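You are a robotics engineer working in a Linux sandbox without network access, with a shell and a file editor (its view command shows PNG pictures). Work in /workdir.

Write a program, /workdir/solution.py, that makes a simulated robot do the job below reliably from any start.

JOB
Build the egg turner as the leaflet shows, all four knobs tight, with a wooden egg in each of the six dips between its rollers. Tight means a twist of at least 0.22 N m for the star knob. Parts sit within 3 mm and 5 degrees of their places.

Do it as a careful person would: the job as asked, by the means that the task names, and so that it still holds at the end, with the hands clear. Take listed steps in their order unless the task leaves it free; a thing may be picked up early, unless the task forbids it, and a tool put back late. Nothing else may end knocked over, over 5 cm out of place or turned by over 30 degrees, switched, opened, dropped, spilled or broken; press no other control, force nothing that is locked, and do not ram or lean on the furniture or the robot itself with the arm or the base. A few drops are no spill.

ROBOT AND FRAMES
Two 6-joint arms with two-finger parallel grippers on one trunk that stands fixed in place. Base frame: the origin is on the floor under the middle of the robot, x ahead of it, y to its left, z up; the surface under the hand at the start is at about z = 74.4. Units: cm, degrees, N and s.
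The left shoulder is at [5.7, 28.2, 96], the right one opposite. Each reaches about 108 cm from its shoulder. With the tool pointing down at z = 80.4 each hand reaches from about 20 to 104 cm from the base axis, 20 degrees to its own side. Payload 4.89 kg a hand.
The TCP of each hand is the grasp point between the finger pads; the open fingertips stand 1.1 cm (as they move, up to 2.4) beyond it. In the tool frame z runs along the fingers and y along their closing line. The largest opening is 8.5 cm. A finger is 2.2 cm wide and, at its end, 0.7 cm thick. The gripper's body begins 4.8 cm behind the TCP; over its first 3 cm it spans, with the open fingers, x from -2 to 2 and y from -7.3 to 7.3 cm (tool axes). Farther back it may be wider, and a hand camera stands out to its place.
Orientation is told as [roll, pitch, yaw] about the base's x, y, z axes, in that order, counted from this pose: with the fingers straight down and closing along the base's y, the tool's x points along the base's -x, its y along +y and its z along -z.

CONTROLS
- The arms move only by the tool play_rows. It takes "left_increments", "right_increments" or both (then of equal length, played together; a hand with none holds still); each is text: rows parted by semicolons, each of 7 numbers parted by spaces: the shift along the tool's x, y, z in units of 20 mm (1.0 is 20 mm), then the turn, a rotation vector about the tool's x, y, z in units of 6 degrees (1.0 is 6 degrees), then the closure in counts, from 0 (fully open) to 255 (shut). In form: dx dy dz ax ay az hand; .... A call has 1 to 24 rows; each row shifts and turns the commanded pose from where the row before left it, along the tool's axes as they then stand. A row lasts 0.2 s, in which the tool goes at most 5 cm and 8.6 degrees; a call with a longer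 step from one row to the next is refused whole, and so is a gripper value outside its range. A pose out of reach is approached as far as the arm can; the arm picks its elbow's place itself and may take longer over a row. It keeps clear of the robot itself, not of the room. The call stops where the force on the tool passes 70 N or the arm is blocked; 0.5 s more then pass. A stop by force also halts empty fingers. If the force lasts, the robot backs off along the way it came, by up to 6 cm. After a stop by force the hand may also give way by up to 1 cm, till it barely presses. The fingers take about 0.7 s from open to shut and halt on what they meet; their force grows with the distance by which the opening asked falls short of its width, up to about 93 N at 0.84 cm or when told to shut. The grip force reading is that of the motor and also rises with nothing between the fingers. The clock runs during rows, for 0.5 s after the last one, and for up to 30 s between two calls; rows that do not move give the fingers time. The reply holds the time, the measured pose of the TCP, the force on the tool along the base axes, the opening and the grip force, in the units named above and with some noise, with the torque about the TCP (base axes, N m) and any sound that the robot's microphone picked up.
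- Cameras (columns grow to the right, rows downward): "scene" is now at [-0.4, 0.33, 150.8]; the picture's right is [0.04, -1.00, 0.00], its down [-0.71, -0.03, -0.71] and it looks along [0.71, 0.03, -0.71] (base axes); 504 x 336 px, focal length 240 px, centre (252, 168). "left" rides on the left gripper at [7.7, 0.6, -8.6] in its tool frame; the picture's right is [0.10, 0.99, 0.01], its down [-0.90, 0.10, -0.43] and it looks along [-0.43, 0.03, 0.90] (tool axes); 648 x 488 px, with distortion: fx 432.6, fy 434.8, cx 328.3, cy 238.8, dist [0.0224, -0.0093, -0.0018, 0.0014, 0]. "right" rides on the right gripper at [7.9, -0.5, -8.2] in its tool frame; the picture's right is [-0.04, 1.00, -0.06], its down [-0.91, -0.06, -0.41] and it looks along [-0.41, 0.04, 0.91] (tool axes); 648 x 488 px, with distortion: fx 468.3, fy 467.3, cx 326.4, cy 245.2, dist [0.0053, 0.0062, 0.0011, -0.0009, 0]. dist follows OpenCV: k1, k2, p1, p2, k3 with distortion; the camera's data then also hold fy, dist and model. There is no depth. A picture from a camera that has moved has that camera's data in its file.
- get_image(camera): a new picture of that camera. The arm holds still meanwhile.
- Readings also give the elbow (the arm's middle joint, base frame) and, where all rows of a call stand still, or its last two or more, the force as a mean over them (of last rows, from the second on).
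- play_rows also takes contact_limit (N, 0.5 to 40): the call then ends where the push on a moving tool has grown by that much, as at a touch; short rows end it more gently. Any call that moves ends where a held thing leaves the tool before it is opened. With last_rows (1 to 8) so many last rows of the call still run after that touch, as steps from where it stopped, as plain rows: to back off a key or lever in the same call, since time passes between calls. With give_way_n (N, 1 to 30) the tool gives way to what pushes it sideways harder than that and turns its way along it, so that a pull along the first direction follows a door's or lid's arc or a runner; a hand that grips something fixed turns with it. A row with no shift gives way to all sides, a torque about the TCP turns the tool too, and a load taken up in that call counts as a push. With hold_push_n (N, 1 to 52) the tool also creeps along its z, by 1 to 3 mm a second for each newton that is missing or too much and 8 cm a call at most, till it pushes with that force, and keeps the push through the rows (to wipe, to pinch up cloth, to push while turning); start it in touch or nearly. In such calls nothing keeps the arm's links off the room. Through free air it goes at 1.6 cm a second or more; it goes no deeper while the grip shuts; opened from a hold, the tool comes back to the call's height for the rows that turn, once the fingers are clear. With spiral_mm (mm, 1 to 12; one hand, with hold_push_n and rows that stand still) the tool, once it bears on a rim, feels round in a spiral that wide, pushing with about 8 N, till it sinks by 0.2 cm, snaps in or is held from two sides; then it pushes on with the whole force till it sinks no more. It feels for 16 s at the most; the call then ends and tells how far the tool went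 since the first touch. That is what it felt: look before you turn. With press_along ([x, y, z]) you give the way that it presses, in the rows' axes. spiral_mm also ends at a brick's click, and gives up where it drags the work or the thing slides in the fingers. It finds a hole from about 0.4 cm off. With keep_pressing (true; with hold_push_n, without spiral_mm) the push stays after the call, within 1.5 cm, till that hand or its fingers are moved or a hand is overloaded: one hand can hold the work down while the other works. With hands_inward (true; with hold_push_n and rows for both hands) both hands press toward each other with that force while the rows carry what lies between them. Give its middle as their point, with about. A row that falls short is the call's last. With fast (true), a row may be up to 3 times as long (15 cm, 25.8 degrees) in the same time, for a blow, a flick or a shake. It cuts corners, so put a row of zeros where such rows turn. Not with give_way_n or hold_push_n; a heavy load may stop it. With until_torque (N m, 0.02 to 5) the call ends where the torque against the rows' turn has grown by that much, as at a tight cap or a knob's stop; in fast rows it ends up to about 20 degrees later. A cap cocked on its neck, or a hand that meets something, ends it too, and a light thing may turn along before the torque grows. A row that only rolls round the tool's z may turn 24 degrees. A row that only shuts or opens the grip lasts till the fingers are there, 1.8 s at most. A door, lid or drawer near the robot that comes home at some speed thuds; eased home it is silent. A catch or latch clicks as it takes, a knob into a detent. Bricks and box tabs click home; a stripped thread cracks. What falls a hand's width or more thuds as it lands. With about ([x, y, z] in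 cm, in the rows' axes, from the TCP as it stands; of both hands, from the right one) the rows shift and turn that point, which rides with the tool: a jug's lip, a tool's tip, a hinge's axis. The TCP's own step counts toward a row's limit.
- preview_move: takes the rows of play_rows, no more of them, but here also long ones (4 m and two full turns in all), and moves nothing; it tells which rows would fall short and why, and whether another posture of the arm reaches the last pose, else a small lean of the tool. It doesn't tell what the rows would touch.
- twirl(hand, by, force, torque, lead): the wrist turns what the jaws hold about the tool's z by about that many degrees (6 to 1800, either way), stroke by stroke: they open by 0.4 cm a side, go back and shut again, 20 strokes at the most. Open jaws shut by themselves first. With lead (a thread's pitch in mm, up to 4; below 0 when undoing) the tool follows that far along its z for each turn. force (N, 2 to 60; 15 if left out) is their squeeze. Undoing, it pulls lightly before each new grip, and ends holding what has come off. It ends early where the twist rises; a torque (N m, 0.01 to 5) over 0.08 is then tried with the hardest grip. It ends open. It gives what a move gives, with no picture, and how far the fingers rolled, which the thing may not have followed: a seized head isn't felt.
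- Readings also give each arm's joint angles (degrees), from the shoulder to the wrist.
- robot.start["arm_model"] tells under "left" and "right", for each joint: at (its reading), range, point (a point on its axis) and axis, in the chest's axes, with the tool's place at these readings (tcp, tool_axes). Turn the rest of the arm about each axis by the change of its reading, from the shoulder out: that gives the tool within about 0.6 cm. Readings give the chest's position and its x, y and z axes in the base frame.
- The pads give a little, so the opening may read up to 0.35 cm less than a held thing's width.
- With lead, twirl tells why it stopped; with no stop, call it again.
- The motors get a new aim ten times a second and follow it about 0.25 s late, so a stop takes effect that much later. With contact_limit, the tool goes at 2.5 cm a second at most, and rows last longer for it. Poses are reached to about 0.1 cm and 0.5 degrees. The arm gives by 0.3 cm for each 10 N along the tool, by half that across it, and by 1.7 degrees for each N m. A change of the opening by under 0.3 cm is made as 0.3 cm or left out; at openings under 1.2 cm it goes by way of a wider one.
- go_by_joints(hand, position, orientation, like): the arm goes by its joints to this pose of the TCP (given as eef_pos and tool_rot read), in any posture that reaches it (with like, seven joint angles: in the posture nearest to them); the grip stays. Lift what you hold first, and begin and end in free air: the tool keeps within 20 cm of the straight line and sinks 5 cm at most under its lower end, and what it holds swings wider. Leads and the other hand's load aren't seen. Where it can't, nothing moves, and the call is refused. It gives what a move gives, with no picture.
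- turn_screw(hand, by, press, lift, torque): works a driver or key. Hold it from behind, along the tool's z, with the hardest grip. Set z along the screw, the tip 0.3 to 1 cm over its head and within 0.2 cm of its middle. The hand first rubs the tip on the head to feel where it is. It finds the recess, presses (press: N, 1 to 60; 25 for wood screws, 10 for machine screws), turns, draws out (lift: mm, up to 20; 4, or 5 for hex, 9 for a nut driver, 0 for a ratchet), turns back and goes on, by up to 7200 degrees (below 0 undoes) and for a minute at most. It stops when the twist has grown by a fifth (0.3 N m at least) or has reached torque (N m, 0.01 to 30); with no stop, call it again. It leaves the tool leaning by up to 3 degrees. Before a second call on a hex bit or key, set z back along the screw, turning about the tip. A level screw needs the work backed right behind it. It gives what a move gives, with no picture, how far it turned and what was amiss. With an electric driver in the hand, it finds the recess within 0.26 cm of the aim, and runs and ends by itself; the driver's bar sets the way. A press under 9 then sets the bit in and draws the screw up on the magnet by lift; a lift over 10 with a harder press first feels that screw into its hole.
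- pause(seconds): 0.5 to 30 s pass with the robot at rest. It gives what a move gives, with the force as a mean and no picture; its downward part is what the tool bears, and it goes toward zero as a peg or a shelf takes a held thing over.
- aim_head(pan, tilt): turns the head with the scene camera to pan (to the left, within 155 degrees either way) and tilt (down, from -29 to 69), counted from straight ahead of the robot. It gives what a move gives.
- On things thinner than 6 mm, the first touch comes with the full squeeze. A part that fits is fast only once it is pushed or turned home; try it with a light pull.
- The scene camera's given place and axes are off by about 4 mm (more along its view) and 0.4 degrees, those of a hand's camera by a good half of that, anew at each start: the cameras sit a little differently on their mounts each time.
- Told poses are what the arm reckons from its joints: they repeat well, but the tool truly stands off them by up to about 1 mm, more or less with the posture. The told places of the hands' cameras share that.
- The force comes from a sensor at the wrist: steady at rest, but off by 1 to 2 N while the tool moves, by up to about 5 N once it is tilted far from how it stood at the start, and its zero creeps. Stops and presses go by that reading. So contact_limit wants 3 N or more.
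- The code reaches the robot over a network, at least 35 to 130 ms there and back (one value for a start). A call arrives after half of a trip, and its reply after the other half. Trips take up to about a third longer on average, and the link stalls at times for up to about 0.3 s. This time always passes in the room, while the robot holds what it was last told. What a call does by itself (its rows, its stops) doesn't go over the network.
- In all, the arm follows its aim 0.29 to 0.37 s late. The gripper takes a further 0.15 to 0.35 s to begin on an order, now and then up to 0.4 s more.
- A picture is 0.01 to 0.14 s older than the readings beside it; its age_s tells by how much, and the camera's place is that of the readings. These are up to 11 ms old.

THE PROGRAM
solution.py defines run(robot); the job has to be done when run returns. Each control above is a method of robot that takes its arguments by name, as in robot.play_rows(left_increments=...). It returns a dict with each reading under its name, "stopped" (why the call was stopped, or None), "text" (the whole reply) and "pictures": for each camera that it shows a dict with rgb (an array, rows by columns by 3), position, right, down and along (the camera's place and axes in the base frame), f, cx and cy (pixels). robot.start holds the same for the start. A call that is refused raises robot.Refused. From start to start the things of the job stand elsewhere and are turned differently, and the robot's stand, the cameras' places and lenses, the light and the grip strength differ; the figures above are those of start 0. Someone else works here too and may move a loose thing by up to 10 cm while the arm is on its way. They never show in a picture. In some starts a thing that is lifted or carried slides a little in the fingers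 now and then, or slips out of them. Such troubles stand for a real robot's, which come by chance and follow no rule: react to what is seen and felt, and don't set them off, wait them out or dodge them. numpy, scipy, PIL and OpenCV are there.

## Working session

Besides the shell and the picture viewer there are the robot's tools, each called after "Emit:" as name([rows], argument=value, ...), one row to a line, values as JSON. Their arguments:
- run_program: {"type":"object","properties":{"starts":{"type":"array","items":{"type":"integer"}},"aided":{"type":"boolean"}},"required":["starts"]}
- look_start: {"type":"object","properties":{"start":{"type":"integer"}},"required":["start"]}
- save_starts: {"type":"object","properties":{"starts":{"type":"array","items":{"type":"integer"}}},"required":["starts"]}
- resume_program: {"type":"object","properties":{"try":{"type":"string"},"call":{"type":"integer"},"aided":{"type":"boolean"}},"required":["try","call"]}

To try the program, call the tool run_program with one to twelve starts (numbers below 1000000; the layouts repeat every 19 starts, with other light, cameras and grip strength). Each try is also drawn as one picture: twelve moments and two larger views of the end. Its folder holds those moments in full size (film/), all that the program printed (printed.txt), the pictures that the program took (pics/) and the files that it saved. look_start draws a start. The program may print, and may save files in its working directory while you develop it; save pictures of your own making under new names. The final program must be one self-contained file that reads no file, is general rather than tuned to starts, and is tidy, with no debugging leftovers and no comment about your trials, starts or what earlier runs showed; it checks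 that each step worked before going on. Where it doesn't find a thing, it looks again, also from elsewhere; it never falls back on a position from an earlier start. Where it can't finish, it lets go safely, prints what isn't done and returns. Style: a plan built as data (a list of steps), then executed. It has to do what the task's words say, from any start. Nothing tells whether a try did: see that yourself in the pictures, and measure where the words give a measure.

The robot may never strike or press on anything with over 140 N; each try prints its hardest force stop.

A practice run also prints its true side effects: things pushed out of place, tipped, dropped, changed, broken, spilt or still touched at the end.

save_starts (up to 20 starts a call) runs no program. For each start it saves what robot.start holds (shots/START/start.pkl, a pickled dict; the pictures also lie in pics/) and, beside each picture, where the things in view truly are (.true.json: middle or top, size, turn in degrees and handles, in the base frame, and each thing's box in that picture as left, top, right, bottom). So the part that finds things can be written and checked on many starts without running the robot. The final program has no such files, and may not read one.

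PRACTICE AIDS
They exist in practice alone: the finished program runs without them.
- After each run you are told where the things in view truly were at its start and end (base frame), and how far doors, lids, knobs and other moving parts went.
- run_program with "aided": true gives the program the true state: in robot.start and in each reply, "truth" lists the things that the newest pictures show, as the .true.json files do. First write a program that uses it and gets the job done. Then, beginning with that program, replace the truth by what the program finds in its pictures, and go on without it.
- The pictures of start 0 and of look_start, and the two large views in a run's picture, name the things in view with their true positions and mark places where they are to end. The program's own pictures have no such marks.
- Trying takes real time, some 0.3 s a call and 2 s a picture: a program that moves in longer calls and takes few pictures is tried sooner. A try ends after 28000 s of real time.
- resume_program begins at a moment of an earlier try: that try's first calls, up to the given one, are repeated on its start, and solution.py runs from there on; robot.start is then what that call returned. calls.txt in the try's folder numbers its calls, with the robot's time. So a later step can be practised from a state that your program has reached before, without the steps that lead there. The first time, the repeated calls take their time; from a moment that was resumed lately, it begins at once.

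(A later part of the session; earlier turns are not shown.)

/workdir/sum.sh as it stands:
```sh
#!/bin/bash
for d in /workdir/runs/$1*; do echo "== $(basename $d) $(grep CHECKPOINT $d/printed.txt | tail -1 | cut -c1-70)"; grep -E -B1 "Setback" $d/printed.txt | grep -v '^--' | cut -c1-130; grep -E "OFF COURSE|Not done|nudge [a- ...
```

Emit:
run_program(starts=[190,191,192,193,194,195,197,198,201,204,205,211], aided=false)

```text
start 190: the program ran to its end; ended at 2726 s after 1591 calls; force stops 0; side effects: none; picture: runs/043_start190/film.png
truly, at the start (base frame, cm): turner base board middle [85.4, 1.0, 78.0], turned -97.0 degrees; notched rail middle [83.2, 50.5, 76.1], turned -17.0 degrees; blue keeper strip middle [89.8, 33.1, 74.9], turned 1.0 degrees; notched rail middle [77.3, 38.6, 76.1], turned 16.0 degrees; blue keeper strip middle [83.9, 26.0, 74.9], turned -6.0 degrees; red push bar middle [85.2, 21.0, 76.0], turned -10.0 degrees; beech roller middle [80.7, -21.3, 77.1], turned -73.0 degrees; beech roller middle [82.6, -27.3, 77.1], turned -73.0 degrees; beech roller middle [84.4, -33.2, 77.1], turned -73.0 degrees; beech roller middle [86.2, -39.2, 77.1], turned -73.0 degrees; white wooden egg middle [64.5, 15.0, 76.9], turned 110.0 degrees; white wooden egg middle [64.4, 9.1, 76.9], turned 89.0 degrees; white wooden egg middle [64.3, 3.1, 76.9], turned -66.0 degrees; white wooden egg middle [64.1, -3.0, 76.9], turned -96.0 degrees; white wooden egg middle [64.0, -9.0, 76.9], turned 109.0 degrees; white wooden egg middle [63.8, -15.0, 76.9], turned -88.0 degrees
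truly, at the end (base frame, cm): turner base board middle [81.5, 1.9, 78.0], turned -97.0 degrees; notched rail middle [88.2, 1.0, 77.9], turned -97.0 degrees; blue keeper strip middle [72.3, 3.1, 80.2], turned 83.0 degrees; notched rail middle [72.1, 3.0, 77.9], turned -97.0 degrees; blue keeper strip middle [88.2, 1.0, 80.2], turned -97.0 degrees; red push bar middle [90.6, 0.7, 82.0], turned 83.0 degrees; beech roller middle [80.1, -7.1, 78.9], turned -97.0 degrees; beech roller middle [80.9, -1.1, 78.9], turned -97.0 degrees; beech roller middle [81.8, 4.9, 78.9], turned -97.0 degrees; beech roller middle [82.4, 10.9, 78.9], turned -97.0 degrees; white wooden egg middle [83.1, -4.4, 80.7], turned -98.0 degrees; white wooden egg middle [83.8, 1.6, 80.7], turned -96.0 degrees; white wooden egg middle [84.6, 7.6, 80.7], turned -99.0 degrees; white wooden egg middle [77.2, 2.4, 80.6], turned -97.0 degrees; white wooden egg middle [76.4, -3.6, 80.6], turned -98.0 degrees; white wooden egg middle [78.0, 8.4, 80.7], turned -98.0 degrees

start 191: the program ran to its end; ended at 2456 s after 1467 calls; force stops 0; side effects: none; picture: runs/043_start191/film.png
truly, at the start (base frame, cm): turner base board middle [87.7, 3.0, 77.5], turned -97.0 degrees; notched rail middle [85.4, 61.1, 75.7], turned 9.0 degrees; blue keeper strip middle [88.9, 38.1, 74.5], turned -17.0 degrees; notched rail middle [80.5, 51.0, 75.7], turned 20.0 degrees; blue keeper strip middle [85.4, 32.0, 74.5], turned -21.0 degrees; red push bar middle [82.1, 25.6, 75.5], turned -16.0 degrees; beech roller middle [85.5, -18.2, 76.6], turned -96.0 degrees; beech roller middle [84.9, -24.2, 76.6], turned -96.0 degrees; beech roller middle [84.2, -30.2, 76.6], turned -96.0 degrees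; beech roller middle [83.6, -36.2, 76.6], turned -96.0 degrees; white wooden egg middle [67.6, 21.5, 76.4], turned 87.0 degrees; white wooden egg middle [67.2, 15.7, 76.4], turned 63.0 degrees; white wooden egg middle [66.9, 9.8, 76.4], turned 87.0 degrees; white wooden egg middle [66.6, 3.9, 76.4], turned -93.0 degrees; white wooden egg middle [66.2, -1.9, 76.4], turned 67.0 degrees; white wooden egg middle [65.9, -7.8, 76.4], turned -70.0 degrees
truly, at the end (base frame, cm): turner base board middle [84.0, 4.3, 77.5], turned -97.0 degrees; notched rail middle [90.5, 3.4, 77.4], turned -97.0 degrees; blue keeper strip middle [74.9, 5.5, 79.6], turned -97.0 degrees; notched rail middle [74.8, 5.4, 77.4], turned -97.0 degrees; blue keeper strip middle [90.5, 3.5, 79.6], turned -97.0 degrees; red push bar middle [92.8, 3.2, 81.4], turned -97.0 degrees; beech roller middle [82.6, -4.5, 78.4], turned -97.0 degrees; beech roller middle [83.2, 1.3, 78.4], turned -97.0 degrees; beech roller middle [84.1, 7.2, 78.4], turned -97.0 degrees; beech roller middle [84.8, 13.1, 78.4], turned -97.0 degrees; white wooden egg middle [78.9, -1.1, 80.1], turned -96.0 degrees; white wooden egg middle [80.5, 10.6, 80.0], turned -97.0 degrees; white wooden egg middle [79.7, 4.7, 80.1], turned -98.0 degrees; white wooden egg middle [86.1, 3.9, 80.1], turned -96.0 degrees; white wooden egg middle [85.4, -1.9, 80.1], turned -99.0 degrees; white wooden egg middle [86.9, 9.8, 80.1], turned -101.0 degrees

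start 192: the program ran to its end; ended at 2587 s after 1481 calls; force stops 0; side effects: none; picture: runs/043_start192/film.png
truly, at the start (base frame, cm): turner base board middle [86.2, 7.9, 77.9], turned 97.0 degrees; notched rail middle [78.5, 57.3, 75.9], turned -2.0 degrees; blue keeper strip middle [86.7, 42.5, 74.6], turned 7.0 degrees; notched rail middle [77.8, 47.0, 75.9], turned 9.0 degrees; blue keeper strip middle [76.5, 34.7, 74.6], turned 5.0 degrees; red push bar middle [84.0, 29.3, 75.7], turned 8.0 degrees; beech roller middle [89.9, -17.9, 76.9], turned -74.0 degrees; beech roller middle [91.7, -24.4, 76.9], turned -75.0 degrees; beech roller middle [93.5, -30.8, 76.9], turned -74.0 degrees; beech roller middle [95.3, -37.3, 76.9], turned -74.0 degrees; white wooden egg middle [68.5, -18.2, 76.0], turned -77.0 degrees; white wooden egg middle [67.9, 15.9, 76.6], turned -100.0 degrees; white wooden egg middle [67.4, 9.3, 76.6], turned -74.0 degrees; white wooden egg middle [67.4, 2.9, 76.6], turned 91.0 degrees; white wooden egg middle [67.5, -3.6, 76.6], turned 91.0 degrees; white wooden egg middle [67.6, -10.1, 76.6], turned -66.0 degrees
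truly, at the end (base frame, cm): turner base board middle [86.2, 4.0, 77.9], turned 103.0 degrees; notched rail middle [96.0, 6.2, 77.8], turned -77.0 degrees; blue keeper strip middle [96.0, 6.3, 80.2], turned -77.0 degrees; notched rail middle [79.0, 2.4, 77.8], turned -77.0 degrees; blue keeper strip middle [79.1, 2.5, 80.2], turned -78.0 degrees; red push bar middle [76.5, 1.9, 82.2], turned -77.0 degrees; beech roller middle [84.2, 13.6, 78.9], turned 103.0 degrees; beech roller middle [85.6, 7.1, 78.9], turned 103.0 degrees; beech roller middle [88.4, -5.5, 78.9], turned 103.0 degrees; beech roller middle [87.0, 0.9, 78.9], turned 103.0 degrees; white wooden egg middle [89.4, 11.4, 80.6], turned 100.0 degrees; white wooden egg middle [85.1, -2.9, 80.7], turned 101.0 degrees; white wooden egg middle [83.7, 3.4, 80.9], turned 102.0 degrees; white wooden egg middle [90.8, 5.0, 80.9], turned 103.0 degrees; white wooden egg middle [92.2, -1.3, 80.5], turned 100.0 degrees; white wooden egg middle [82.3, 9.8, 80.7], turned 104.0 degrees

start 193: the program ran to its end; ended at 3348 s after 2151 calls; force stops 0; side effects: none; picture: runs/043_start193/film.png
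truly, at the start (base frame, cm): turner base board middle [85.2, 6.9, 77.6], turned 97.0 degrees; notched rail middle [90.6, 48.6, 75.5], turned 174.0 degrees; blue keeper strip middle [84.1, 40.4, 74.2], turned 6.0 degrees; notched rail middle [83.8, 58.9, 75.5], turned 179.0 degrees; blue keeper strip middle [80.1, 35.8, 74.2], turned 7.0 degrees; red push bar middle [85.0, 27.3, 75.3], turned 5.0 degrees; beech roller middle [89.1, -17.9, 76.6], turned -102.0 degrees; beech roller middle [87.7, -24.7, 76.6], turned -102.0 degrees; beech roller middle [86.3, -31.4, 76.6], turned -102.0 degrees; beech roller middle [84.9, -38.2, 76.6], turned -102.0 degrees; white wooden egg middle [65.5, 26.2, 76.3], turned -64.0 degrees; white wooden egg middle [65.8, 19.4, 76.3], turned 86.0 degrees; white wooden egg middle [66.1, 12.7, 76.3], turned -96.0 degrees; white wooden egg middle [66.3, 6.1, 76.3], turned 107.0 degrees; white wooden egg middle [66.6, -0.6, 76.3], turned -84.0 degrees; white wooden egg middle [66.2, -7.4, 76.3], turned 112.0 degrees
truly, at the end (base frame, cm): turner base board middle [84.9, 6.8, 77.6], turned 97.0 degrees; notched rail middle [77.4, 5.9, 77.5], turned 97.0 degrees; blue keeper strip middle [95.3, 8.1, 80.0], turned -83.0 degrees; notched rail middle [95.3, 8.1, 77.5], turned 97.0 degrees; blue keeper strip middle [77.4, 6.0, 80.0], turned -83.0 degrees; red push bar middle [74.7, 5.6, 82.1], turned 97.0 degrees; beech roller middle [86.3, -3.2, 78.6], turned 97.0 degrees; beech roller middle [85.5, 3.5, 78.6], turned 97.0 degrees; beech roller middle [84.7, 10.1, 78.6], turned 97.0 degrees; beech roller middle [83.8, 16.8, 78.6], turned 97.0 degrees; white wooden egg middle [90.7, 0.7, 80.5], turned 99.0 degrees; white wooden egg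 middle [89.8, 7.4, 80.5], turned 96.0 degrees; white wooden egg middle [81.5, 13.2, 80.5], turned 96.0 degrees; white wooden egg middle [89.0, 14.1, 80.4], turned 94.0 degrees; white wooden egg middle [83.2, -0.2, 80.6], turned 99.0 degrees; white wooden egg middle [82.5, 6.5, 80.6], turned 97.0 degrees

start 194: the program ran to its end; ended at 2430 s after 1433 calls; force stops 0; side effects: none; picture: runs/043_start194/film.png
truly, at the start (base frame, cm): turner base board middle [86.7, 13.0, 77.5], turned -88.0 degrees; notched rail middle [80.4, 59.2, 75.6], turned -13.0 degrees; blue keeper strip middle [76.3, 45.1, 74.3], turned 8.0 degrees; notched rail middle [78.4, 49.6, 75.6], turned 10.0 degrees; blue keeper strip middle [74.5, 37.3, 74.3], turned 13.0 degrees; red push bar middle [83.4, 32.9, 75.3], turned 0.0 degrees; beech roller middle [89.9, -13.8, 76.5], turned -81.0 degrees; beech roller middle [90.9, -20.4, 76.5], turned -81.0 degrees; beech roller middle [92.0, -27.0, 76.5], turned -81.0 degrees; beech roller middle [93.0, -33.6, 76.5], turned -81.0 degrees; white wooden egg middle [66.4, 28.0, 76.3], turned -88.0 degrees; white wooden egg middle [66.8, 21.6, 76.3], turned 82.0 degrees; white wooden egg middle [67.2, 15.1, 76.3], turned 94.0 degrees; white wooden egg middle [67.6, 8.7, 76.3], turned 84.0 degrees; white wooden egg middle [67.2, 2.2, 76.3], turned 87.0 degrees; white wooden egg middle [68.4, -4.2, 76.3], turned 100.0 degrees
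truly, at the end (base frame, cm): turner base board middle [83.9, 13.2, 77.5], turned -87.0 degrees; notched rail middle [73.7, 12.7, 77.4], turned -87.0 degrees; blue keeper strip middle [91.1, 13.5, 79.9], turned -87.0 degrees; notched rail middle [91.1, 13.6, 77.4], turned -87.0 degrees; blue keeper strip middle [73.8, 12.7, 79.9], turned -87.0 degrees; red push bar middle [93.6, 13.6, 81.9], turned -87.0 degrees; beech roller middle [83.6, 16.4, 78.6], turned -87.0 degrees; beech roller middle [83.9, 10.0, 78.6], turned -87.0 degrees; beech roller middle [84.1, 3.5, 78.6], turned -87.0 degrees; beech roller middle [83.1, 22.9, 78.6], turned -87.0 degrees; white wooden egg middle [86.2, 19.8, 80.4], turned -87.0 degrees; white wooden egg middle [78.8, 19.4, 80.2], turned -87.0 degrees; white wooden egg middle [86.5, 6.9, 80.3], turned -84.0 degrees; white wooden egg middle [86.3, 13.3, 80.4], turned -87.0 degrees; white wooden egg middle [79.3, 13.0, 80.4], turned -88.0 degrees; white wooden egg middle [79.5, 6.5, 80.3], turned -86.0 degrees

start 195: the program ran to its end; ended at 2296 s after 1345 calls; force stops 0; side effects: none; picture: runs/043_start195/film.png
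truly, at the start (base frame, cm): turner base board middle [88.2, 1.5, 78.6], turned -87.0 degrees; notched rail middle [86.0, 55.9, 76.7], turned -30.0 degrees; blue keeper strip middle [80.6, 34.5, 75.5], turned 8.0 degrees; notched rail middle [86.7, 40.4, 76.7], turned 5.0 degrees; blue keeper strip middle [75.6, 28.9, 75.5], turned 3.0 degrees; red push bar middle [88.0, 25.1, 76.5], turned -160.0 degrees; beech roller middle [93.1, -23.1, 77.7], turned -88.0 degrees; beech roller middle [93.3, -29.6, 77.7], turned -88.0 degrees; beech roller middle [93.5, -36.0, 77.7], turned -88.0 degrees; beech roller middle [93.7, -42.4, 77.7], turned -88.0 degrees; white wooden egg middle [68.5, 23.8, 76.9], turned -75.0 degrees; white wooden egg middle [68.9, 12.0, 77.5], turned 71.0 degrees; white wooden egg middle [69.0, 5.7, 77.5], turned 72.0 degrees; white wooden egg middle [69.2, -0.5, 77.5], turned 79.0 degrees; white wooden egg middle [69.2, -6.8, 77.5], turned 121.0 degrees; white wooden egg middle [69.4, -12.9, 77.5], turned 91.0 degrees
truly, at the end (base frame, cm): turner base board middle [85.4, 1.5, 78.6], turned -86.0 degrees; notched rail middle [92.3, 1.9, 78.5], turned -86.0 degrees; blue keeper strip middle [75.7, 1.0, 80.9], turned -86.0 degrees; notched rail middle [75.6, 0.9, 78.5], turned -87.0 degrees; blue keeper strip middle [92.3, 2.0, 80.9], turned -86.0 degrees; red push bar middle [94.9, 2.2, 82.8], turned -87.0 degrees; beech roller middle [85.8, -7.8, 79.6], turned -87.0 degrees; beech roller middle [85.4, -1.5, 79.6], turned -86.0 degrees; beech roller middle [85.0, 4.6, 79.6], turned -86.0 degrees; beech roller middle [84.7, 10.8, 79.6], turned -87.0 degrees; white wooden egg middle [80.6, 7.5, 81.5], turned -88.0 degrees; white wooden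 egg middle [80.9, 1.3, 81.5], turned -87.0 degrees; white wooden egg middle [81.3, -4.9, 81.4], turned -86.0 degrees; white wooden egg middle [87.9, -4.5, 81.3], turned -87.0 degrees; white wooden egg middle [87.4, 7.9, 81.5], turned -85.0 degrees; white wooden egg middle [87.7, 1.7, 81.5], turned -87.0 degrees

start 197: the program ran to its end; ended at 2402 s after 1465 calls; force stops 0; side effects: none; picture: runs/043_start197/film.png
truly, at the start (base frame, cm): turner base board middle [84.5, 3.0, 76.9], turned 87.0 degrees; notched rail middle [88.4, 52.5, 75.1], turned -39.0 degrees; blue keeper strip middle [77.0, 34.7, 73.9], turned 7.0 degrees; notched rail middle [79.2, 41.9, 75.1], turned -2.0 degrees; blue keeper strip middle [79.4, 28.3, 73.9], turned 6.0 degrees; red push bar middle [87.3, 24.0, 74.9], turned -2.0 degrees; beech roller middle [80.1, -20.3, 76.0], turned -84.0 degrees; beech roller middle [80.8, -26.3, 76.0], turned -84.0 degrees; beech roller middle [81.4, -32.4, 76.0], turned -84.0 degrees; beech roller middle [82.0, -38.4, 76.0], turned -84.0 degrees; white wooden egg middle [64.7, 20.1, 75.8], turned -92.0 degrees; white wooden egg middle [65.3, 14.2, 75.8], turned -101.0 degrees; white wooden egg middle [66.0, 8.3, 75.8], turned -77.0 degrees; white wooden egg middle [66.6, 2.5, 75.8], turned -61.0 degrees; white wooden egg middle [67.3, -3.4, 75.8], turned 109.0 degrees; white wooden egg middle [67.9, -9.2, 75.8], turned 96.0 degrees
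truly, at the end (base frame, cm): turner base board middle [83.6, 3.0, 76.9], turned 87.0 degrees; notched rail middle [92.9, 2.3, 76.8], turned -93.0 degrees; blue keeper strip middle [77.1, 3.4, 79.0], turned -93.0 degrees; notched rail middle [77.0, 3.4, 76.8], turned -93.0 degrees; blue keeper strip middle [92.9, 2.4, 79.0], turned 87.0 degrees; red push bar middle [74.7, 3.5, 80.8], turned 87.0 degrees; beech roller middle [83.3, -5.9, 77.8], turned 86.0 degrees; beech roller middle [83.7, -0.1, 77.8], turned 86.0 degrees; beech roller middle [84.4, 11.8, 77.8], turned 86.0 degrees; beech roller middle [84.0, 5.8, 77.8], turned 86.0 degrees; white wooden egg middle [87.9, 2.6, 79.5], turned 86.0 degrees; white wooden egg middle [87.6, -3.3, 79.4], turned 86.0 degrees; white wooden egg middle [81.1, -2.8, 79.5], turned 85.0 degrees; white wooden egg middle [81.3, 3.1, 79.6], turned 82.0 degrees; white wooden egg middle [81.7, 9.0, 79.5], turned 85.0 degrees; white wooden egg middle [88.3, 8.6, 79.4], turned 88.0 degrees

start 198: the program ran to its end; ended at 2242 s after 1365 calls; force stops 0; side effects: none; picture: runs/043_start198/film.png
truly, at the start (base frame, cm): turner base board middle [84.7, 9.3, 77.9], turned -92.0 degrees; notched rail middle [82.2, 59.0, 75.9], turned 156.0 degrees; blue keeper strip middle [80.1, 40.2, 74.6], turned 9.0 degrees; notched rail middle [85.7, 48.7, 75.9], turned 172.0 degrees; blue keeper strip middle [81.3, 34.5, 74.6], turned 3.0 degrees; red push bar middle [79.7, 29.7, 75.7], turned 5.0 degrees; beech roller middle [85.7, -16.9, 76.9], turned -89.0 degrees; beech roller middle [85.8, -23.6, 76.9], turned -89.0 degrees; beech roller middle [85.9, -30.2, 76.9], turned -89.0 degrees; beech roller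 middle [86.0, -36.8, 76.9], turned -89.0 degrees; white wooden egg middle [63.4, -24.6, 76.1], turned 12.0 degrees; white wooden egg middle [66.4, 16.6, 76.7], turned 87.0 degrees; white wooden egg middle [66.1, 10.1, 76.7], turned 116.0 degrees; white wooden egg middle [65.8, 3.8, 76.7], turned 100.0 degrees; white wooden egg middle [65.4, -2.6, 76.7], turned -73.0 degrees; white wooden egg middle [65.1, -9.1, 76.7], turned 87.0 degrees
truly, at the end (base frame, cm): turner base board middle [82.2, 9.6, 77.9], turned -92.0 degrees; notched rail middle [89.4, 9.4, 77.8], turned 88.0 degrees; blue keeper strip middle [72.2, 10.1, 80.2], turned -92.0 degrees; notched rail middle [72.1, 10.1, 77.8], turned 88.0 degrees; blue keeper strip middle [89.4, 9.4, 80.2], turned -92.0 degrees; red push bar middle [91.9, 9.2, 82.2], turned 88.0 degrees; beech roller middle [81.6, 0.0, 78.9], turned -92.0 degrees; beech roller middle [82.0, 6.5, 78.9], turned -92.0 degrees; beech roller middle [82.2, 12.8, 78.9], turned -92.0 degrees; beech roller middle [82.4, 19.4, 78.9], turned -92.0 degrees; white wooden egg middle [84.9, 16.0, 80.6], turned -95.0 degrees; white wooden egg middle [77.3, 3.4, 80.6], turned -89.0 degrees; white wooden egg middle [77.7, 16.3, 80.6], turned -93.0 degrees; white wooden egg middle [77.6, 9.9, 80.8], turned -92.0 degrees; white wooden egg middle [84.8, 9.6, 80.9], turned -92.0 degrees; white wooden egg middle [84.4, 3.1, 80.7], turned -91.0 degrees

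start 201: the program ran to its end; ended at 2627 s after 1567 calls; force stops 0; side effects: none; picture: runs/043_start201/film.png
truly, at the start (base frame, cm): turner base board middle [85.9, 2.1, 76.8], turned -85.0 degrees; notched rail middle [85.8, 24.0, 75.0], turned 177.0 degrees; blue keeper strip middle [87.8, 33.7, 73.8], turned -8.0 degrees; notched rail middle [76.0, 44.7, 75.0], turned -12.0 degrees; blue keeper strip middle [78.7, 28.3, 73.8], turned -1.0 degrees; red push bar middle [85.6, 52.8, 74.8], turned -10.0 degrees; beech roller middle [87.3, -22.6, 75.9], turned -97.0 degrees; beech roller middle [86.5, -28.8, 75.9], turned -97.0 degrees; beech roller middle [85.8, -34.9, 75.9], turned -97.0 degrees; beech roller middle [85.1, -41.1, 75.9], turned -97.0 degrees; white wooden egg middle [67.0, 20.7, 75.7], turned -109.0 degrees; white wooden egg middle [67.4, 14.7, 75.7], turned -102.0 degrees; white wooden egg middle [67.9, 8.7, 75.7], turned -74.0 degrees; white wooden egg middle [68.3, 2.7, 75.7], turned 94.0 degrees; white wooden egg middle [68.8, -3.4, 75.7], turned -112.0 degrees; white wooden egg middle [69.3, -9.4, 75.7], turned -112.0 degrees
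truly, at the end (base frame, cm): turner base board middle [84.0, 1.8, 76.8], turned -86.0 degrees; notched rail middle [74.5, 1.2, 76.7], turned 94.0 degrees; blue keeper strip middle [90.7, 2.3, 79.0], turned -86.0 degrees; notched rail middle [90.7, 2.2, 76.7], turned -86.0 degrees; blue keeper strip middle [74.6, 1.2, 79.0], turned -86.0 degrees; red push bar middle [93.0, 2.4, 80.9], turned -86.0 degrees; beech roller middle [84.4, -7.3, 77.8], turned -86.0 degrees; beech roller middle [84.0, -1.3, 77.8], turned -86.0 degrees; beech roller middle [83.5, 4.8, 77.8], turned -86.0 degrees; beech roller middle [83.0, 10.9, 77.8], turned -86.0 degrees; white wooden egg middle [86.3, 1.9, 79.5], turned -88.0 degrees; white wooden egg middle [86.8, -4.1, 79.6], turned -87.0 degrees; white wooden egg middle [85.9, 8.0, 79.5], turned -88.0 degrees; white wooden egg middle [79.1, 7.6, 79.5], turned -86.0 degrees; white wooden egg middle [79.6, 1.5, 79.5], turned -88.0 degrees; white wooden egg middle [80.0, -4.5, 79.5], turned -88.0 degrees

start 204: the program ran to its end; ended at 2533 s after 1513 calls; force stops 0; side effects: none; picture: runs/043_start204/film.png
truly, at the start (base frame, cm): turner base board middle [81.2, 3.6, 76.7], turned 98.0 degrees; notched rail middle [70.6, 44.7, 74.9], turned 28.0 degrees; blue keeper strip middle [70.6, 37.3, 73.7], turned 15.0 degrees; notched rail middle [70.5, 57.2, 74.9], turned -8.0 degrees; blue keeper strip middle [79.0, 31.4, 73.7], turned 13.0 degrees; red push bar middle [87.3, 28.8, 74.7], turned 7.0 degrees; beech roller middle [90.3, -20.8, 75.8], turned -83.0 degrees; beech roller middle [91.1, -26.7, 75.8], turned -83.0 degrees; beech roller middle [91.8, -32.6, 75.8], turned -83.0 degrees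; beech roller middle [92.6, -38.4, 75.8], turned -83.0 degrees; white wooden egg middle [62.3, 19.2, 75.6], turned 96.0 degrees; white wooden egg middle [62.9, 13.4, 75.6], turned -86.0 degrees; white wooden egg middle [63.5, 7.7, 75.6], turned 96.0 degrees; white wooden egg middle [64.1, 2.0, 75.6], turned 96.0 degrees; white wooden egg middle [64.7, -3.7, 75.6], turned -83.0 degrees; white wooden egg middle [65.3, -9.4, 75.6], turned 100.0 degrees
truly, at the end (base frame, cm): turner base board middle [79.1, 3.5, 76.7], turned 98.0 degrees; notched rail middle [72.7, 2.6, 76.6], turned -82.0 degrees; blue keeper strip middle [72.7, 2.6, 78.7], turned -82.0 degrees; notched rail middle [88.0, 4.7, 76.6], turned -82.0 degrees; blue keeper strip middle [88.0, 4.8, 78.7], turned -82.0 degrees; red push bar middle [70.4, 2.4, 80.5], turned 98.0 degrees; beech roller middle [78.9, 6.3, 77.6], turned 98.0 degrees; beech roller middle [80.4, -5.1, 77.6], turned 98.0 degrees; beech roller middle [79.6, 0.6, 77.6], turned 98.0 degrees; beech roller middle [78.0, 12.1, 77.6], turned 98.0 degrees; white wooden egg middle [82.5, 9.8, 79.1], turned 100.0 degrees; white wooden egg middle [83.9, -1.7, 79.2], turned 100.0 degrees; white wooden egg middle [83.3, 4.0, 79.2], turned 101.0 degrees; white wooden egg middle [76.1, 8.9, 79.1], turned 99.0 degrees; white wooden egg middle [77.0, 3.1, 79.2], turned 97.0 degrees; white wooden egg middle [77.6, -2.6, 79.2], turned 100.0 degrees

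start 205: the program ran to its end; ended at 3026 s after 1819 calls; force stops 0; side effects: none; picture: runs/043_start205/film.png
truly, at the start (base frame, cm): turner base board middle [94.1, 5.1, 77.4], turned -85.0 degrees; notched rail middle [93.1, 48.2, 75.6], turned -16.0 degrees; blue keeper strip middle [79.4, 41.6, 74.3], turned -13.0 degrees; notched rail middle [82.8, 58.3, 75.6], turned 175.0 degrees; blue keeper strip middle [89.4, 33.2, 74.3], turned -9.0 degrees; red push bar middle [90.4, 24.5, 75.4], turned 1.0 degrees; beech roller middle [93.6, -20.2, 76.5], turned -86.0 degrees; beech roller middle [94.0, -26.4, 76.5], turned -86.0 degrees; beech roller middle [94.4, -32.5, 76.5], turned -86.0 degrees; beech roller middle [94.8, -38.7, 76.5], turned -86.0 degrees; white wooden egg middle [70.7, 24.2, 76.3], turned 120.0 degrees; white wooden egg middle [71.9, 18.4, 76.3], turned 96.0 degrees; white wooden egg middle [73.2, 12.5, 76.3], turned 82.0 degrees; white wooden egg middle [74.5, 6.7, 76.3], turned 102.0 degrees; white wooden egg middle [75.8, 0.9, 76.3], turned 82.0 degrees; white wooden egg middle [71.9, -27.0, 75.7], turned -30.0 degrees
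truly, at the end (base frame, cm): turner base board middle [91.2, 5.0, 77.4], turned -85.0 degrees; notched rail middle [97.8, 5.5, 77.3], turned -85.0 degrees; blue keeper strip middle [81.8, 4.2, 79.5], turned -85.0 degrees; notched rail middle [81.8, 4.2, 77.3], turned 95.0 degrees; blue keeper strip middle [97.8, 5.5, 79.5], turned -85.0 degrees; red push bar middle [100.2, 5.7, 81.4], turned 95.0 degrees; beech roller middle [91.7, -4.0, 78.3], turned -85.0 degrees; beech roller middle [91.2, 2.0, 78.3], turned -85.0 degrees; beech roller middle [90.8, 7.9, 78.3], turned -85.0 degrees; beech roller middle [90.3, 14.0, 78.3], turned -85.0 degrees; white wooden egg middle [92.9, 11.1, 79.9], turned -87.0 degrees; white wooden egg middle [86.4, 10.6, 79.9], turned -91.0 degrees; white wooden egg middle [87.4, -1.3, 80.0], turned -87.0 degrees; white wooden egg middle [86.9, 4.6, 80.1], turned -84.0 degrees; white wooden egg middle [94.1, -0.8, 80.0], turned -87.0 degrees; white wooden egg middle [93.6, 5.2, 80.2], turned -84.0 degrees

start 211: the program ran to its end; ended at 2524 s after 1486 calls; force stops 0; side effects: none; picture: runs/043_start211/film.png
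truly, at the start (base frame, cm): turner base board middle [86.2, 7.9, 77.9], turned 97.0 degrees; notched rail middle [78.5, 57.3, 75.9], turned -2.0 degrees; blue keeper strip middle [86.7, 42.5, 74.6], turned 7.0 degrees; notched rail middle [77.8, 47.0, 75.9], turned 9.0 degrees; blue keeper strip middle [76.5, 34.7, 74.6], turned 5.0 degrees; red push bar middle [84.0, 29.3, 75.7], turned 8.0 degrees; beech roller middle [89.9, -17.9, 76.9], turned -74.0 degrees; beech roller middle [91.7, -24.4, 76.9], turned -75.0 degrees; beech roller middle [93.5, -30.8, 76.9], turned -74.0 degrees; beech roller middle [95.3, -37.3, 76.9], turned -74.0 degrees; white wooden egg middle [68.5, -18.2, 76.0], turned -77.0 degrees; white wooden egg middle [67.9, 15.9, 76.6], turned -100.0 degrees; white wooden egg middle [67.4, 9.3, 76.6], turned -74.0 degrees; white wooden egg middle [67.4, 2.9, 76.6], turned 91.0 degrees; white wooden egg middle [67.5, -3.6, 76.6], turned 91.0 degrees; white wooden egg middle [67.6, -10.1, 76.6], turned -66.0 degrees
truly, at the end (base frame, cm): turner base board middle [85.6, 8.3, 77.9], turned 98.0 degrees; notched rail middle [95.7, 9.8, 77.8], turned -82.0 degrees; blue keeper strip middle [95.7, 9.8, 80.2], turned -82.0 degrees; notched rail middle [78.4, 7.3, 77.8], turned -82.0 degrees; blue keeper strip middle [78.5, 7.4, 80.2], turned -82.0 degrees; red push bar middle [75.9, 7.1, 82.2], turned -82.0 degrees; beech roller middle [84.5, 18.1, 78.9], turned 98.0 degrees; beech roller middle [85.2, 11.7, 78.9], turned 98.0 degrees; beech roller middle [86.2, 5.2, 78.9], turned 98.0 degrees; beech roller middle [87.3, -1.3, 78.9], turned 98.0 degrees; white wooden egg middle [89.5, 15.5, 80.7], turned 98.0 degrees; white wooden egg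 middle [84.0, 1.6, 80.7], turned 96.0 degrees; white wooden egg middle [83.3, 8.1, 80.7], turned 98.0 degrees; white wooden egg middle [91.1, 2.6, 80.6], turned 92.0 degrees; white wooden egg middle [90.5, 9.2, 80.6], turned 105.0 degrees; white wooden egg middle [82.4, 14.5, 80.7], turned 103.0 degrees
```

```bash
cd /workdir && ./sum.sh 043
```

```text
== 043_start190 c1590 v235 == CHECKPOINT stand_down  clock 2722.10 07:57
c98 v21 REPLY play_rows stopped in row 4 (left hand): the held thing left the tool; the commanded pose is now the measured one []
Setback: the rail slipped out of the fingers.
c342 v73 REPLY play_rows stopped in row 8 (left hand): the held thing left the tool; the commanded pose is now the measured one []
Setback: the strip slipped out of the fingers.
c402 v89 REPLY play_rows stopped in row 4 (left hand): the held thing left the tool; the commanded pose is now the measured one []
Setback: the strip slipped out of the fingers.
c1303 v172    seat bar [0 9.40] True 0.85 152 <0.03 0.35 -0.00 | 0.00 0.00 0.72>
Setback: a part is not in its seat.
c992 v136 nudge roller [-9.30 -1.40 4.70 90] [0.18 -0.05 0.04] left 0.53
c1008 v139 nudge roller [-3.10 -1.40 4.70 90] [0.21 0.05 0.04] left 0.65
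c1059 v148 nudge roller [9.30 -1.40 4.70 90] [-0.18 0.03 0.02] right 0.47
The egg turner is built and loaded.
== 043_start191 c1466 v190 == CHECKPOINT stand_down  clock 2451.70 07:55
c282 v57 REPLY play_rows stopped in row 4 (left hand): the held thing left the tool; the commanded pose is now the measured one []
Setback: the strip slipped out of the fingers.
c1388 v171 OFF COURSE left <-0.11 -0.34 -0.72 | -0.58 0.02 1.88> [77.49 [-12.80 0.00 0.00 175.68]]
Setback: the egg could not be gripped.
c394 v83 nudge roller [9.30 -1.40 4.70 90] [0.18 -0.05 0.02] right 0.62
c608 v98 nudge roller [-9.30 -1.40 4.70 90] [0.20 -0.02 0.04] left 0.57
c623 v101 nudge roller [-3.10 -1.40 4.70 90] [0.19 -0.04 0.03] left 0.65
c1180 v131 nudge roller [3.10 -1.40 4.70 90] [0.17 -0.04 0.00] left 0.71
c1384 v171 OFF COURSE left <-0.01 -0.09 -0.09 | -0.18 0.22 2.28> [77.49 [-12.82 0.00 0.00 177.71]]
c1388 v171 OFF COURSE left <-0.11 -0.34 -0.72 | -0.58 0.02 1.88> [77.49 [-12.80 0.00 0.00 175.68]]
c1393 v171 OFF COURSE left <-0.01 0.44 -0.07 | 0.30 -0.07 0.19> [32.01 [44.42 -0.44 -46.00 -90.61]]
The egg turner is built and loaded.
== 043_start192 c1480 v182 == CHECKPOINT stand_down  clock 2582.60 07:45
c330 v66 follow strip 0.00 190 <-0.02 -0.04 -0.00 | 0.00 0.00 0.09>
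Setback: the strip is no longer where it was.
c1435 v169 missed <-0.02 -0.07 0.02 | -0.06 0.15 -0.04>
Setback: the egg could not be gripped.
c162 v34 nudge roller [9.30 -1.40 4.70 90] [-0.18 0.07 -0.00] left 0.14
c244 v49 nudge roller [3.10 -1.40 4.70 90] [0.15 0.09 -0.01] left 0.57
The egg turner is built and loaded.
== 043_start193 c2150 v177 == CHECKPOINT stand_down  clock 3343.80 08:25
c538 v81 follow knob 0.00 45 <-0.00 -0.00 0.00 | 0.00 0.00 0.00>
Setback: the knob is no longer where it was.
c148 v31 nudge roller [9.30 -1.40 4.70 90] [-0.28 -0.06 -0.00] left 0.08
c227 v46 nudge roller [-3.10 -1.40 4.70 90] [-0.19 0.10 -0.00] left 0.27
c275 v55 nudge roller [-9.30 -1.40 4.70 90] [-0.18 0.01 -0.00] right 0.36
c811 v110 nudge roller [3.10 -1.40 4.70 90] [-0.16 0.02 0.00] left 0.27
c1893 v125 nudge roller [9.30 -1.40 4.70 90] [-0.16 0.01 -0.02] left 0.16
The egg turner is built and loaded.
== 043_start194 c1432 v168 == CHECKPOINT stand_down  clock 2426.40 07:44
c1138 v104 follow bar 0.05 154 <-0.09 0.12 -0.00 | 0.00 0.00 -0.06>
Setback: the bar is no longer where it was.
c654 v79 nudge roller [9.30 -1.40 4.70 90] [0.16 0.01 -0.00] left 0.41
c669 v82 nudge roller [-9.30 -1.40 4.70 90] [0.17 0.01 -0.02] left 0.20
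The egg turner is built and loaded.
== 043_start195 c1344 v145 == CHECKPOINT stand_down  clock 2292.10 07:39
The egg turner is built and loaded.
== 043_start197 c1464 v158 == CHECKPOINT stand_down  clock 2397.00 08:01
c725 v81 OFF COURSE left <0.02 0.00 0.00 | 0.14 0.15 -1.33> [66.68 [-9.63 0.00 0.00 -14.59]]
The egg turner is built and loaded.
== 043_start198 c1364 v177 == CHECKPOINT stand_down  clock 2238.20 07:59
c907 v104 follow knob 0.00 47 <0.00 0.00 0.00 | 0.00 0.00 0.00>
Setback: the knob is no longer where it was.
The egg turner is built and loaded.
== 043_start201 c1566 v203 == CHECKPOINT stand_down  clock 2623.50 07:46
c65 v15 REPLY play_rows stopped in row 4 (left hand): the held thing left the tool; the commanded pose is now the measured one []
Setback: the rail slipped out of the fingers.
c151 v37 follow rail 0.00 136 <-0.00 0.00 0.00 | 0.00 0.00 -0.00>
Setback: the rail is no longer where it was.
c243 v59 REPLY play_rows stopped in row 4 (right hand): the held thing left the tool; the commanded pose is now the measured one [
Setback: the roller slipped out of the fingers.
c471 v109 nudge roller [9.30 -1.40 4.70 90] [0.15 -0.06 -0.00] right 0.53
c523 v118 nudge roller [-9.30 -1.40 4.70 90] [0.17 -0.02 -0.01] left 0.45
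c695 v124 nudge roller [-3.10 -1.40 4.70 90] [0.15 -0.05 -0.01] left 0.57
The egg turner is built and loaded.
== 043_start204 c1512 v156 == CHECKPOINT stand_down  clock 2529.10 08:21
c364 v73 nudge roller [9.30 -1.40 4.70 90] [0.16 0.04 -0.01] left 0.51
The egg turner is built and loaded.
== 043_start205 c1818 v235 == CHECKPOINT stand_down  clock 3021.90 08:06
c160 v33 REPLY play_rows stopped in row 8 (right hand): the held thing left the tool; the commanded pose is now the measured one [
Setback: the roller slipped out of the fingers.
c285 v65 == CHECKPOINT mount roller clock 513.40 06:31
Setback: no roller was found that can be taken.
c426 v99 follow knob 0.00 45 <-0.00 -0.00 0.00 | 0.00 0.00 0.00>
Setback: the knob is no longer where it was.
c1753 v218 missed <-0.02 0.00 0.05 | -0.08 -0.00 0.18>
Setback: the egg could not be gripped.
c752 v121 OFF COURSE right <-0.07 0.39 0.16 | 0.48 -0.03 0.11> [32.02 [-44.44 -0.45 46.00 90.63]]
c945 v131 nudge roller [-9.30 -1.40 4.70 90] [0.31 0.05 0.07] left 0.54
c960 v134 nudge roller [-3.10 -1.40 4.70 90] [0.34 -0.06 0.05] left 0.82
c975 v137 nudge roller [3.10 -1.40 4.70 90] [0.35 0.03 0.05] left 0.89
c990 v140 nudge roller [9.30 -1.40 4.70 90] [0.39 -0.06 0.03] right 0.73
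c1272 v152 nudge roller [-9.30 -1.40 4.70 90] [0.30 0.05 0.07] left 0.55
c1288 v155 nudge roller [-3.10 -1.40 4.70 90] [0.33 -0.02 0.04] left 0.77
c1303 v158 nudge roller [3.10 -1.40 4.70 90] [0.34 0.04 0.04] left 0.91
c1318 v161 nudge roller [9.30 -1.40 4.70 90] [0.37 -0.05 0.03] right 0.74
The egg turner is built and loaded.
== 043_start211 c1485 v169 == CHECKPOINT stand_down  clock 2519.50 07:41
c1408 v151    seat egg [0 -4.68] True 0.47 35 <-0.02 -0.15 0.01 | 0.10 -1.55 -11.51>
Setback: an egg is not in its dip.
c1000 v97 nudge roller [-9.30 -1.40 4.70 90] [0.23 -0.00 -0.03] right 0.47
The egg turner is built and loaded.
```

```bash
cd /workdir && for s in 211 192 205 191; do echo == $s; awk '/CHECKPOINT straighten/{on=1} on' runs/043_start$s/printed.txt | grep -E "skew|width|missed|Setback|seat egg" | cut -c1-130 | awk '/seat egg/{l=$0; next} {if($3=="skew")print l; print}' | head -50; done; grep -E " board " runs/043_start192/printed.txt | awk -F'[<|>]' '{split($2,a," "); split($3,b," "); if (a[1]^2+a[2]^2>0.1||b[3]^2>0.5) print}'
```

```text
== 211
c1371 v146    seat egg [6.20 -4.68] True 0.84 43 <0.22 -0.03 -0.01 | 0.04 4.31 3.62>
c1371 v146 skew [6.20 -4.68] left 3.62 <-0.53 0.00 2.53 | 0.00 6.00 180.00> 0.89
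c1374 v146 width 3.92 4.15
c1381 v147    seat egg [6.20 -4.68] True 0.96 43 <0.18 -0.02 0.00 | -0.17 6.41 0.52>
c1381 v147 skew [6.20 -4.68] left 0.52 <-0.53 0.00 2.53 | 0.00 6.00 180.00> 0.90
c1384 v148    seat egg [6.20 2.32] True 0.94 43 <-0.00 0.02 0.01 | 0.11 6.46 5.73>
c1384 v148 skew [6.20 2.32] left 5.73 <-0.26 0.00 2.42 | 0.00 0.00 180.00> 0.90
c1387 v148 width 4.05 4.15
c1394 v149    seat egg [6.20 2.32] True 0.99 43 <0.03 0.02 0.03 | -0.24 8.04 2.33>
c1394 v149 skew [6.20 2.32] left 2.33 <-0.26 0.00 2.42 | 0.00 0.00 180.00> 1.08
c1397 v150    seat egg [0 -4.68] True 0.67 35 <-0.09 -0.04 0.01 | 0.02 -0.88 -4.34>
c1397 v150 skew [0 -4.68] left -4.34 <-0.53 0.00 2.53 | 0.00 -6.00 0.00> 0.86
c1400 v150 width 3.84 4.15
Setback: an egg is not in its dip.
c1446 v163    seat egg [0 -4.68] True 1.00 42 <0.03 -0.12 0.02 | 0.37 9.35 0.49>
c1446 v163 skew [0 -4.68] left 0.49 <0.00 -0.00 2.53 | 0.00 -6.00 180.00> 0.86
c1449 v164    seat egg [0 2.32] True 0.97 43 <-0.05 -0.05 0.01 | 0.08 10.40 0.07>
c1449 v164 skew [0 2.32] left 0.07 <0.00 -0.00 2.53 | 0.00 -6.00 180.00> 0.70
c1452 v165    seat egg [-6.20 -4.68] True 0.66 39 <0.42 -0.02 0.00 | 0.00 0.93 -6.12>
c1452 v165 skew [-6.20 -4.68] left -6.12 <0.29 -0.00 2.60 | 0.00 -12.00 180.00> 1.67
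c1455 v165 width 3.88 4.15
c1462 v166    seat egg [-6.20 -4.68] True 1.00 42 <0.36 -0.04 0.01 | 0.10 13.02 -5.23>
c1462 v166 skew [-6.20 -4.68] left -5.23 <0.29 -0.00 2.60 | 0.00 -12.00 180.00> 1.83
c1465 v166 width 3.88 4.15
c1472 v167    seat egg [-6.20 -4.68] True 0.96 42 <0.33 -0.05 0.03 | 0.17 11.83 -3.59>
c1472 v167 skew [-6.20 -4.68] left -3.59 <0.29 -0.00 2.60 | 0.00 -12.00 180.00> 1.62
c1475 v167 width 3.88 4.15
c1482 v168    seat egg [-6.20 -4.68] True 1.00 40 <0.35 -0.05 0.04 | 0.02 11.99 -3.40>
c1482 v168 skew [-6.20 -4.68] left -3.40 <0.29 -0.00 2.60 | 0.00 -12.00 180.00> 1.45
c1485 v169    seat egg [-6.20 2.32] True 0.98 39 <0.14 0.00 0.02 | 0.00 -0.80 -2.01>
c1485 v169 skew [-6.20 2.32] left -2.01 <-0.53 0.00 2.53 | 0.00 6.00 180.00> 0.94
== 192
c1418 v165    seat egg [6.20 -4.68] True 1.00 43 <0.15 -0.01 0.01 | 0.01 8.92 -2.55>
c1418 v165 skew [6.20 -4.68] left -2.55 <-0.26 0.00 2.42 | 0.00 0.00 180.00> 1.23
c1421 v166    seat egg [6.20 2.32] True 0.98 39 <0.08 -0.01 0.01 | 0.02 1.62 1.73>
c1421 v166 skew [6.20 2.32] left 1.73 <-0.53 0.00 2.53 | 0.00 6.00 180.00> 0.90
c1424 v167    seat egg [0 -4.68] True 0.71 39 <0.15 0.01 0.02 | -0.05 4.44 0.01>
c1424 v167 skew [0 -4.68] left 0.01 <0.00 -0.00 2.53 | 0.00 -6.00 180.00> 0.93
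c1427 v168    seat egg [0 2.32] True 0.82 39 <-0.03 0.03 0.01 | 0.00 5.47 -0.42>
c1427 v168 skew [0 2.32] left -0.42 <0.00 -0.00 2.53 | 0.00 -6.00 180.00> 0.78
c1431 v169    seat egg [-6.20 -4.68] True 0.88 39 <0.12 0.03 0.01 | 0.03 7.20 3.97>
c1431 v169 skew [-6.20 -4.68] right 3.97 <0.29 -0.00 2.60 | 0.00 -12.00 180.00> 1.44
c1434 v169 width 4.73 4.15
c1435 v169 missed <-0.02 -0.07 0.02 | -0.06 0.15 -0.04>
Setback: the egg could not be gripped.
c1477 v181    seat egg [-6.20 -4.68] True 0.80 39 <0.24 0.02 0.00 | 0.06 7.13 -1.50>
c1477 v181 skew [-6.20 -4.68] right -1.50 <0.29 -0.00 2.60 | 0.00 -12.00 180.00> 1.56
c1480 v182    seat egg [-6.20 2.32] True 0.98 39 <0.04 0.02 0.03 | -0.02 4.10 -1.18>
c1480 v182 skew [-6.20 2.32] right -1.18 <-0.26 0.00 2.42 | 0.00 0.00 180.00> 0.87
== 205
c1736 v216    seat egg [-6.20 2.32] True 0.99 37 <0.03 0.02 0.01 | -0.07 -4.97 1.28>
c1736 v216 skew [-6.20 2.32] left 1.28 <-0.51 0.00 2.55 | 0.00 -6.00 0.00> 1.43
c1739 v217    seat egg [-6.20 -4.68] True 0.96 30 <0.02 -0.01 0.00 | 0.09 9.30 -4.56>
c1739 v217 skew [-6.20 -4.68] left -4.56 <-0.51 0.00 2.55 | 0.00 -6.00 0.00> 1.58
c1742 v217 width 3.48 3.81
c1749 v218    seat egg [-6.20 -4.68] True 1.00 30 <0.31 -0.00 0.00 | -0.02 6.71 -4.97>
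c1749 v218 skew [-6.20 -4.68] left -4.97 <-0.51 0.00 2.55 | 0.00 -6.00 0.00> 1.50
c1752 v218 width 4.35 3.81
c1753 v218 missed <-0.02 0.00 0.05 | -0.08 -0.00 0.18>
Setback: the egg could not be gripped.
c1795 v230    seat egg [-6.20 -4.68] True 1.00 30 <0.32 -0.03 0.02 | 0.01 5.14 -5.02>
c1795 v230 skew [-6.20 -4.68] left -5.02 <-0.51 0.00 2.55 | 0.00 -6.00 0.00> 1.21
c1798 v230 width 3.51 3.81
c1805 v231    seat egg [-6.20 -4.68] True 0.94 32 <0.26 -0.00 0.02 | 0.07 4.59 -3.18>
c1805 v231 skew [-6.20 -4.68] left -3.18 <-0.51 0.00 2.55 | 0.00 -6.00 0.00> 1.13
c1808 v232    seat egg [0 2.32] True 0.67 32 <0.18 -0.00 0.03 | -0.03 2.59 177.64>
c1808 v232 skew [0 2.32] left -2.36 <-0.80 0.00 2.63 | 0.00 -12.00 0.00> 1.04
c1811 v233    seat egg [0 -4.68] True 0.80 41 <0.33 -0.03 0.02 | -0.11 -6.60 2.42>
c1811 v233 skew [0 -4.68] left 2.42 <-0.51 0.00 2.55 | 0.00 -6.00 0.00> 0.83
c1815 v234    seat egg [6.20 2.32] True 0.96 40 <0.24 -0.02 0.02 | 0.05 -14.87 -2.21>
c1815 v234 skew [6.20 2.32] right -2.21 <-1.11 0.00 2.68 | 0.00 -18.00 0.00> 1.73
c1818 v235    seat egg [6.20 -4.68] True 1.00 34 <0.17 0.00 0.02 | 0.02 -1.53 -1.57>
c1818 v235 skew [6.20 -4.68] right -1.57 <-0.51 0.00 2.55 | 0.00 -6.00 0.00> 1.18
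== 191
c1383 v171    seat egg [-6.20 2.32] True 0.70 34 <0.08 0.05 -0.00 | 0.14 -2.58 171.87>
c1383 v171 skew [-6.20 2.32] left -8.13 <-0.24 0.00 2.46 | 0.00 0.00 0.00> 0.97
c1386 v171 width 3.36 3.75
c1387 v171 missed <-0.03 -0.26 -0.69 | -0.58 -0.08 1.98>
Setback: the egg could not be gripped.
c1430 v183    seat egg [-6.20 2.32] True 0.73 41 <0.10 0.02 0.02 | -0.18 -5.42 3.06>
c1430 v183 skew [-6.20 2.32] left 3.06 <-0.24 0.00 2.46 | 0.00 0.00 0.00> 0.79
c1433 v183 width 3.65 3.75
c1440 v184    seat egg [-6.20 2.32] True 0.72 41 <0.09 0.02 0.02 | 0.02 -1.78 1.70>
c1440 v184 skew [-6.20 2.32] left 1.70 <0.03 0.00 2.55 | 0.00 6.00 0.00> 1.00
c1443 v185    seat egg [-6.20 -4.68] True 0.94 41 <0.23 -0.03 0.03 | -0.19 -10.08 -0.10>
c1443 v185 skew [-6.20 -4.68] left -0.10 <-0.51 0.00 2.55 | 0.00 -6.00 0.00> 1.02
c1446 v186    seat egg [0 2.32] True 0.74 41 <0.08 -0.08 0.02 | -0.18 -10.83 0.19>
c1446 v186 skew [0 2.32] left 0.19 <-0.51 0.00 2.55 | 0.00 -6.00 0.00> 0.81
c1449 v187    seat egg [0 -4.68] True 0.84 41 <0.24 -0.10 0.02 | -0.12 -7.21 4.07>
c1449 v187 skew [0 -4.68] left 4.07 <-0.24 0.00 2.46 | 0.00 0.00 0.00> 1.19
c1452 v187 width 3.65 3.75
c1459 v188    seat egg [0 -4.68] True 0.75 43 <0.18 -0.11 0.02 | 0.17 -6.67 1.13>
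c1459 v188 skew [0 -4.68] left 1.13 <0.03 0.00 2.55 | 0.00 6.00 0.00> 1.43
c1463 v189    seat egg [6.20 2.32] True 0.99 41 <0.08 -0.14 0.01 | -0.08 -8.14 -2.05>
c1463 v189 skew [6.20 2.32] right -2.05 <-0.24 0.00 2.46 | 0.00 0.00 0.00> 0.99
c1466 v190    seat egg [6.20 -4.68] True 0.99 34 <0.08 -0.11 0.02 | -0.02 3.07 0.95>
c1466 v190 skew [6.20 -4.68] right 0.95 <0.03 0.00 2.55 | 0.00 6.00 0.00> 1.14
c70 v17 board 0.92 0.90 661 <-3.17 0.62 0.00 | 0.00 0.00 4.32>
c85 v20 board 0.99 0.95 162 <-0.70 0.03 0.00 | 0.00 0.00 0.89>
```

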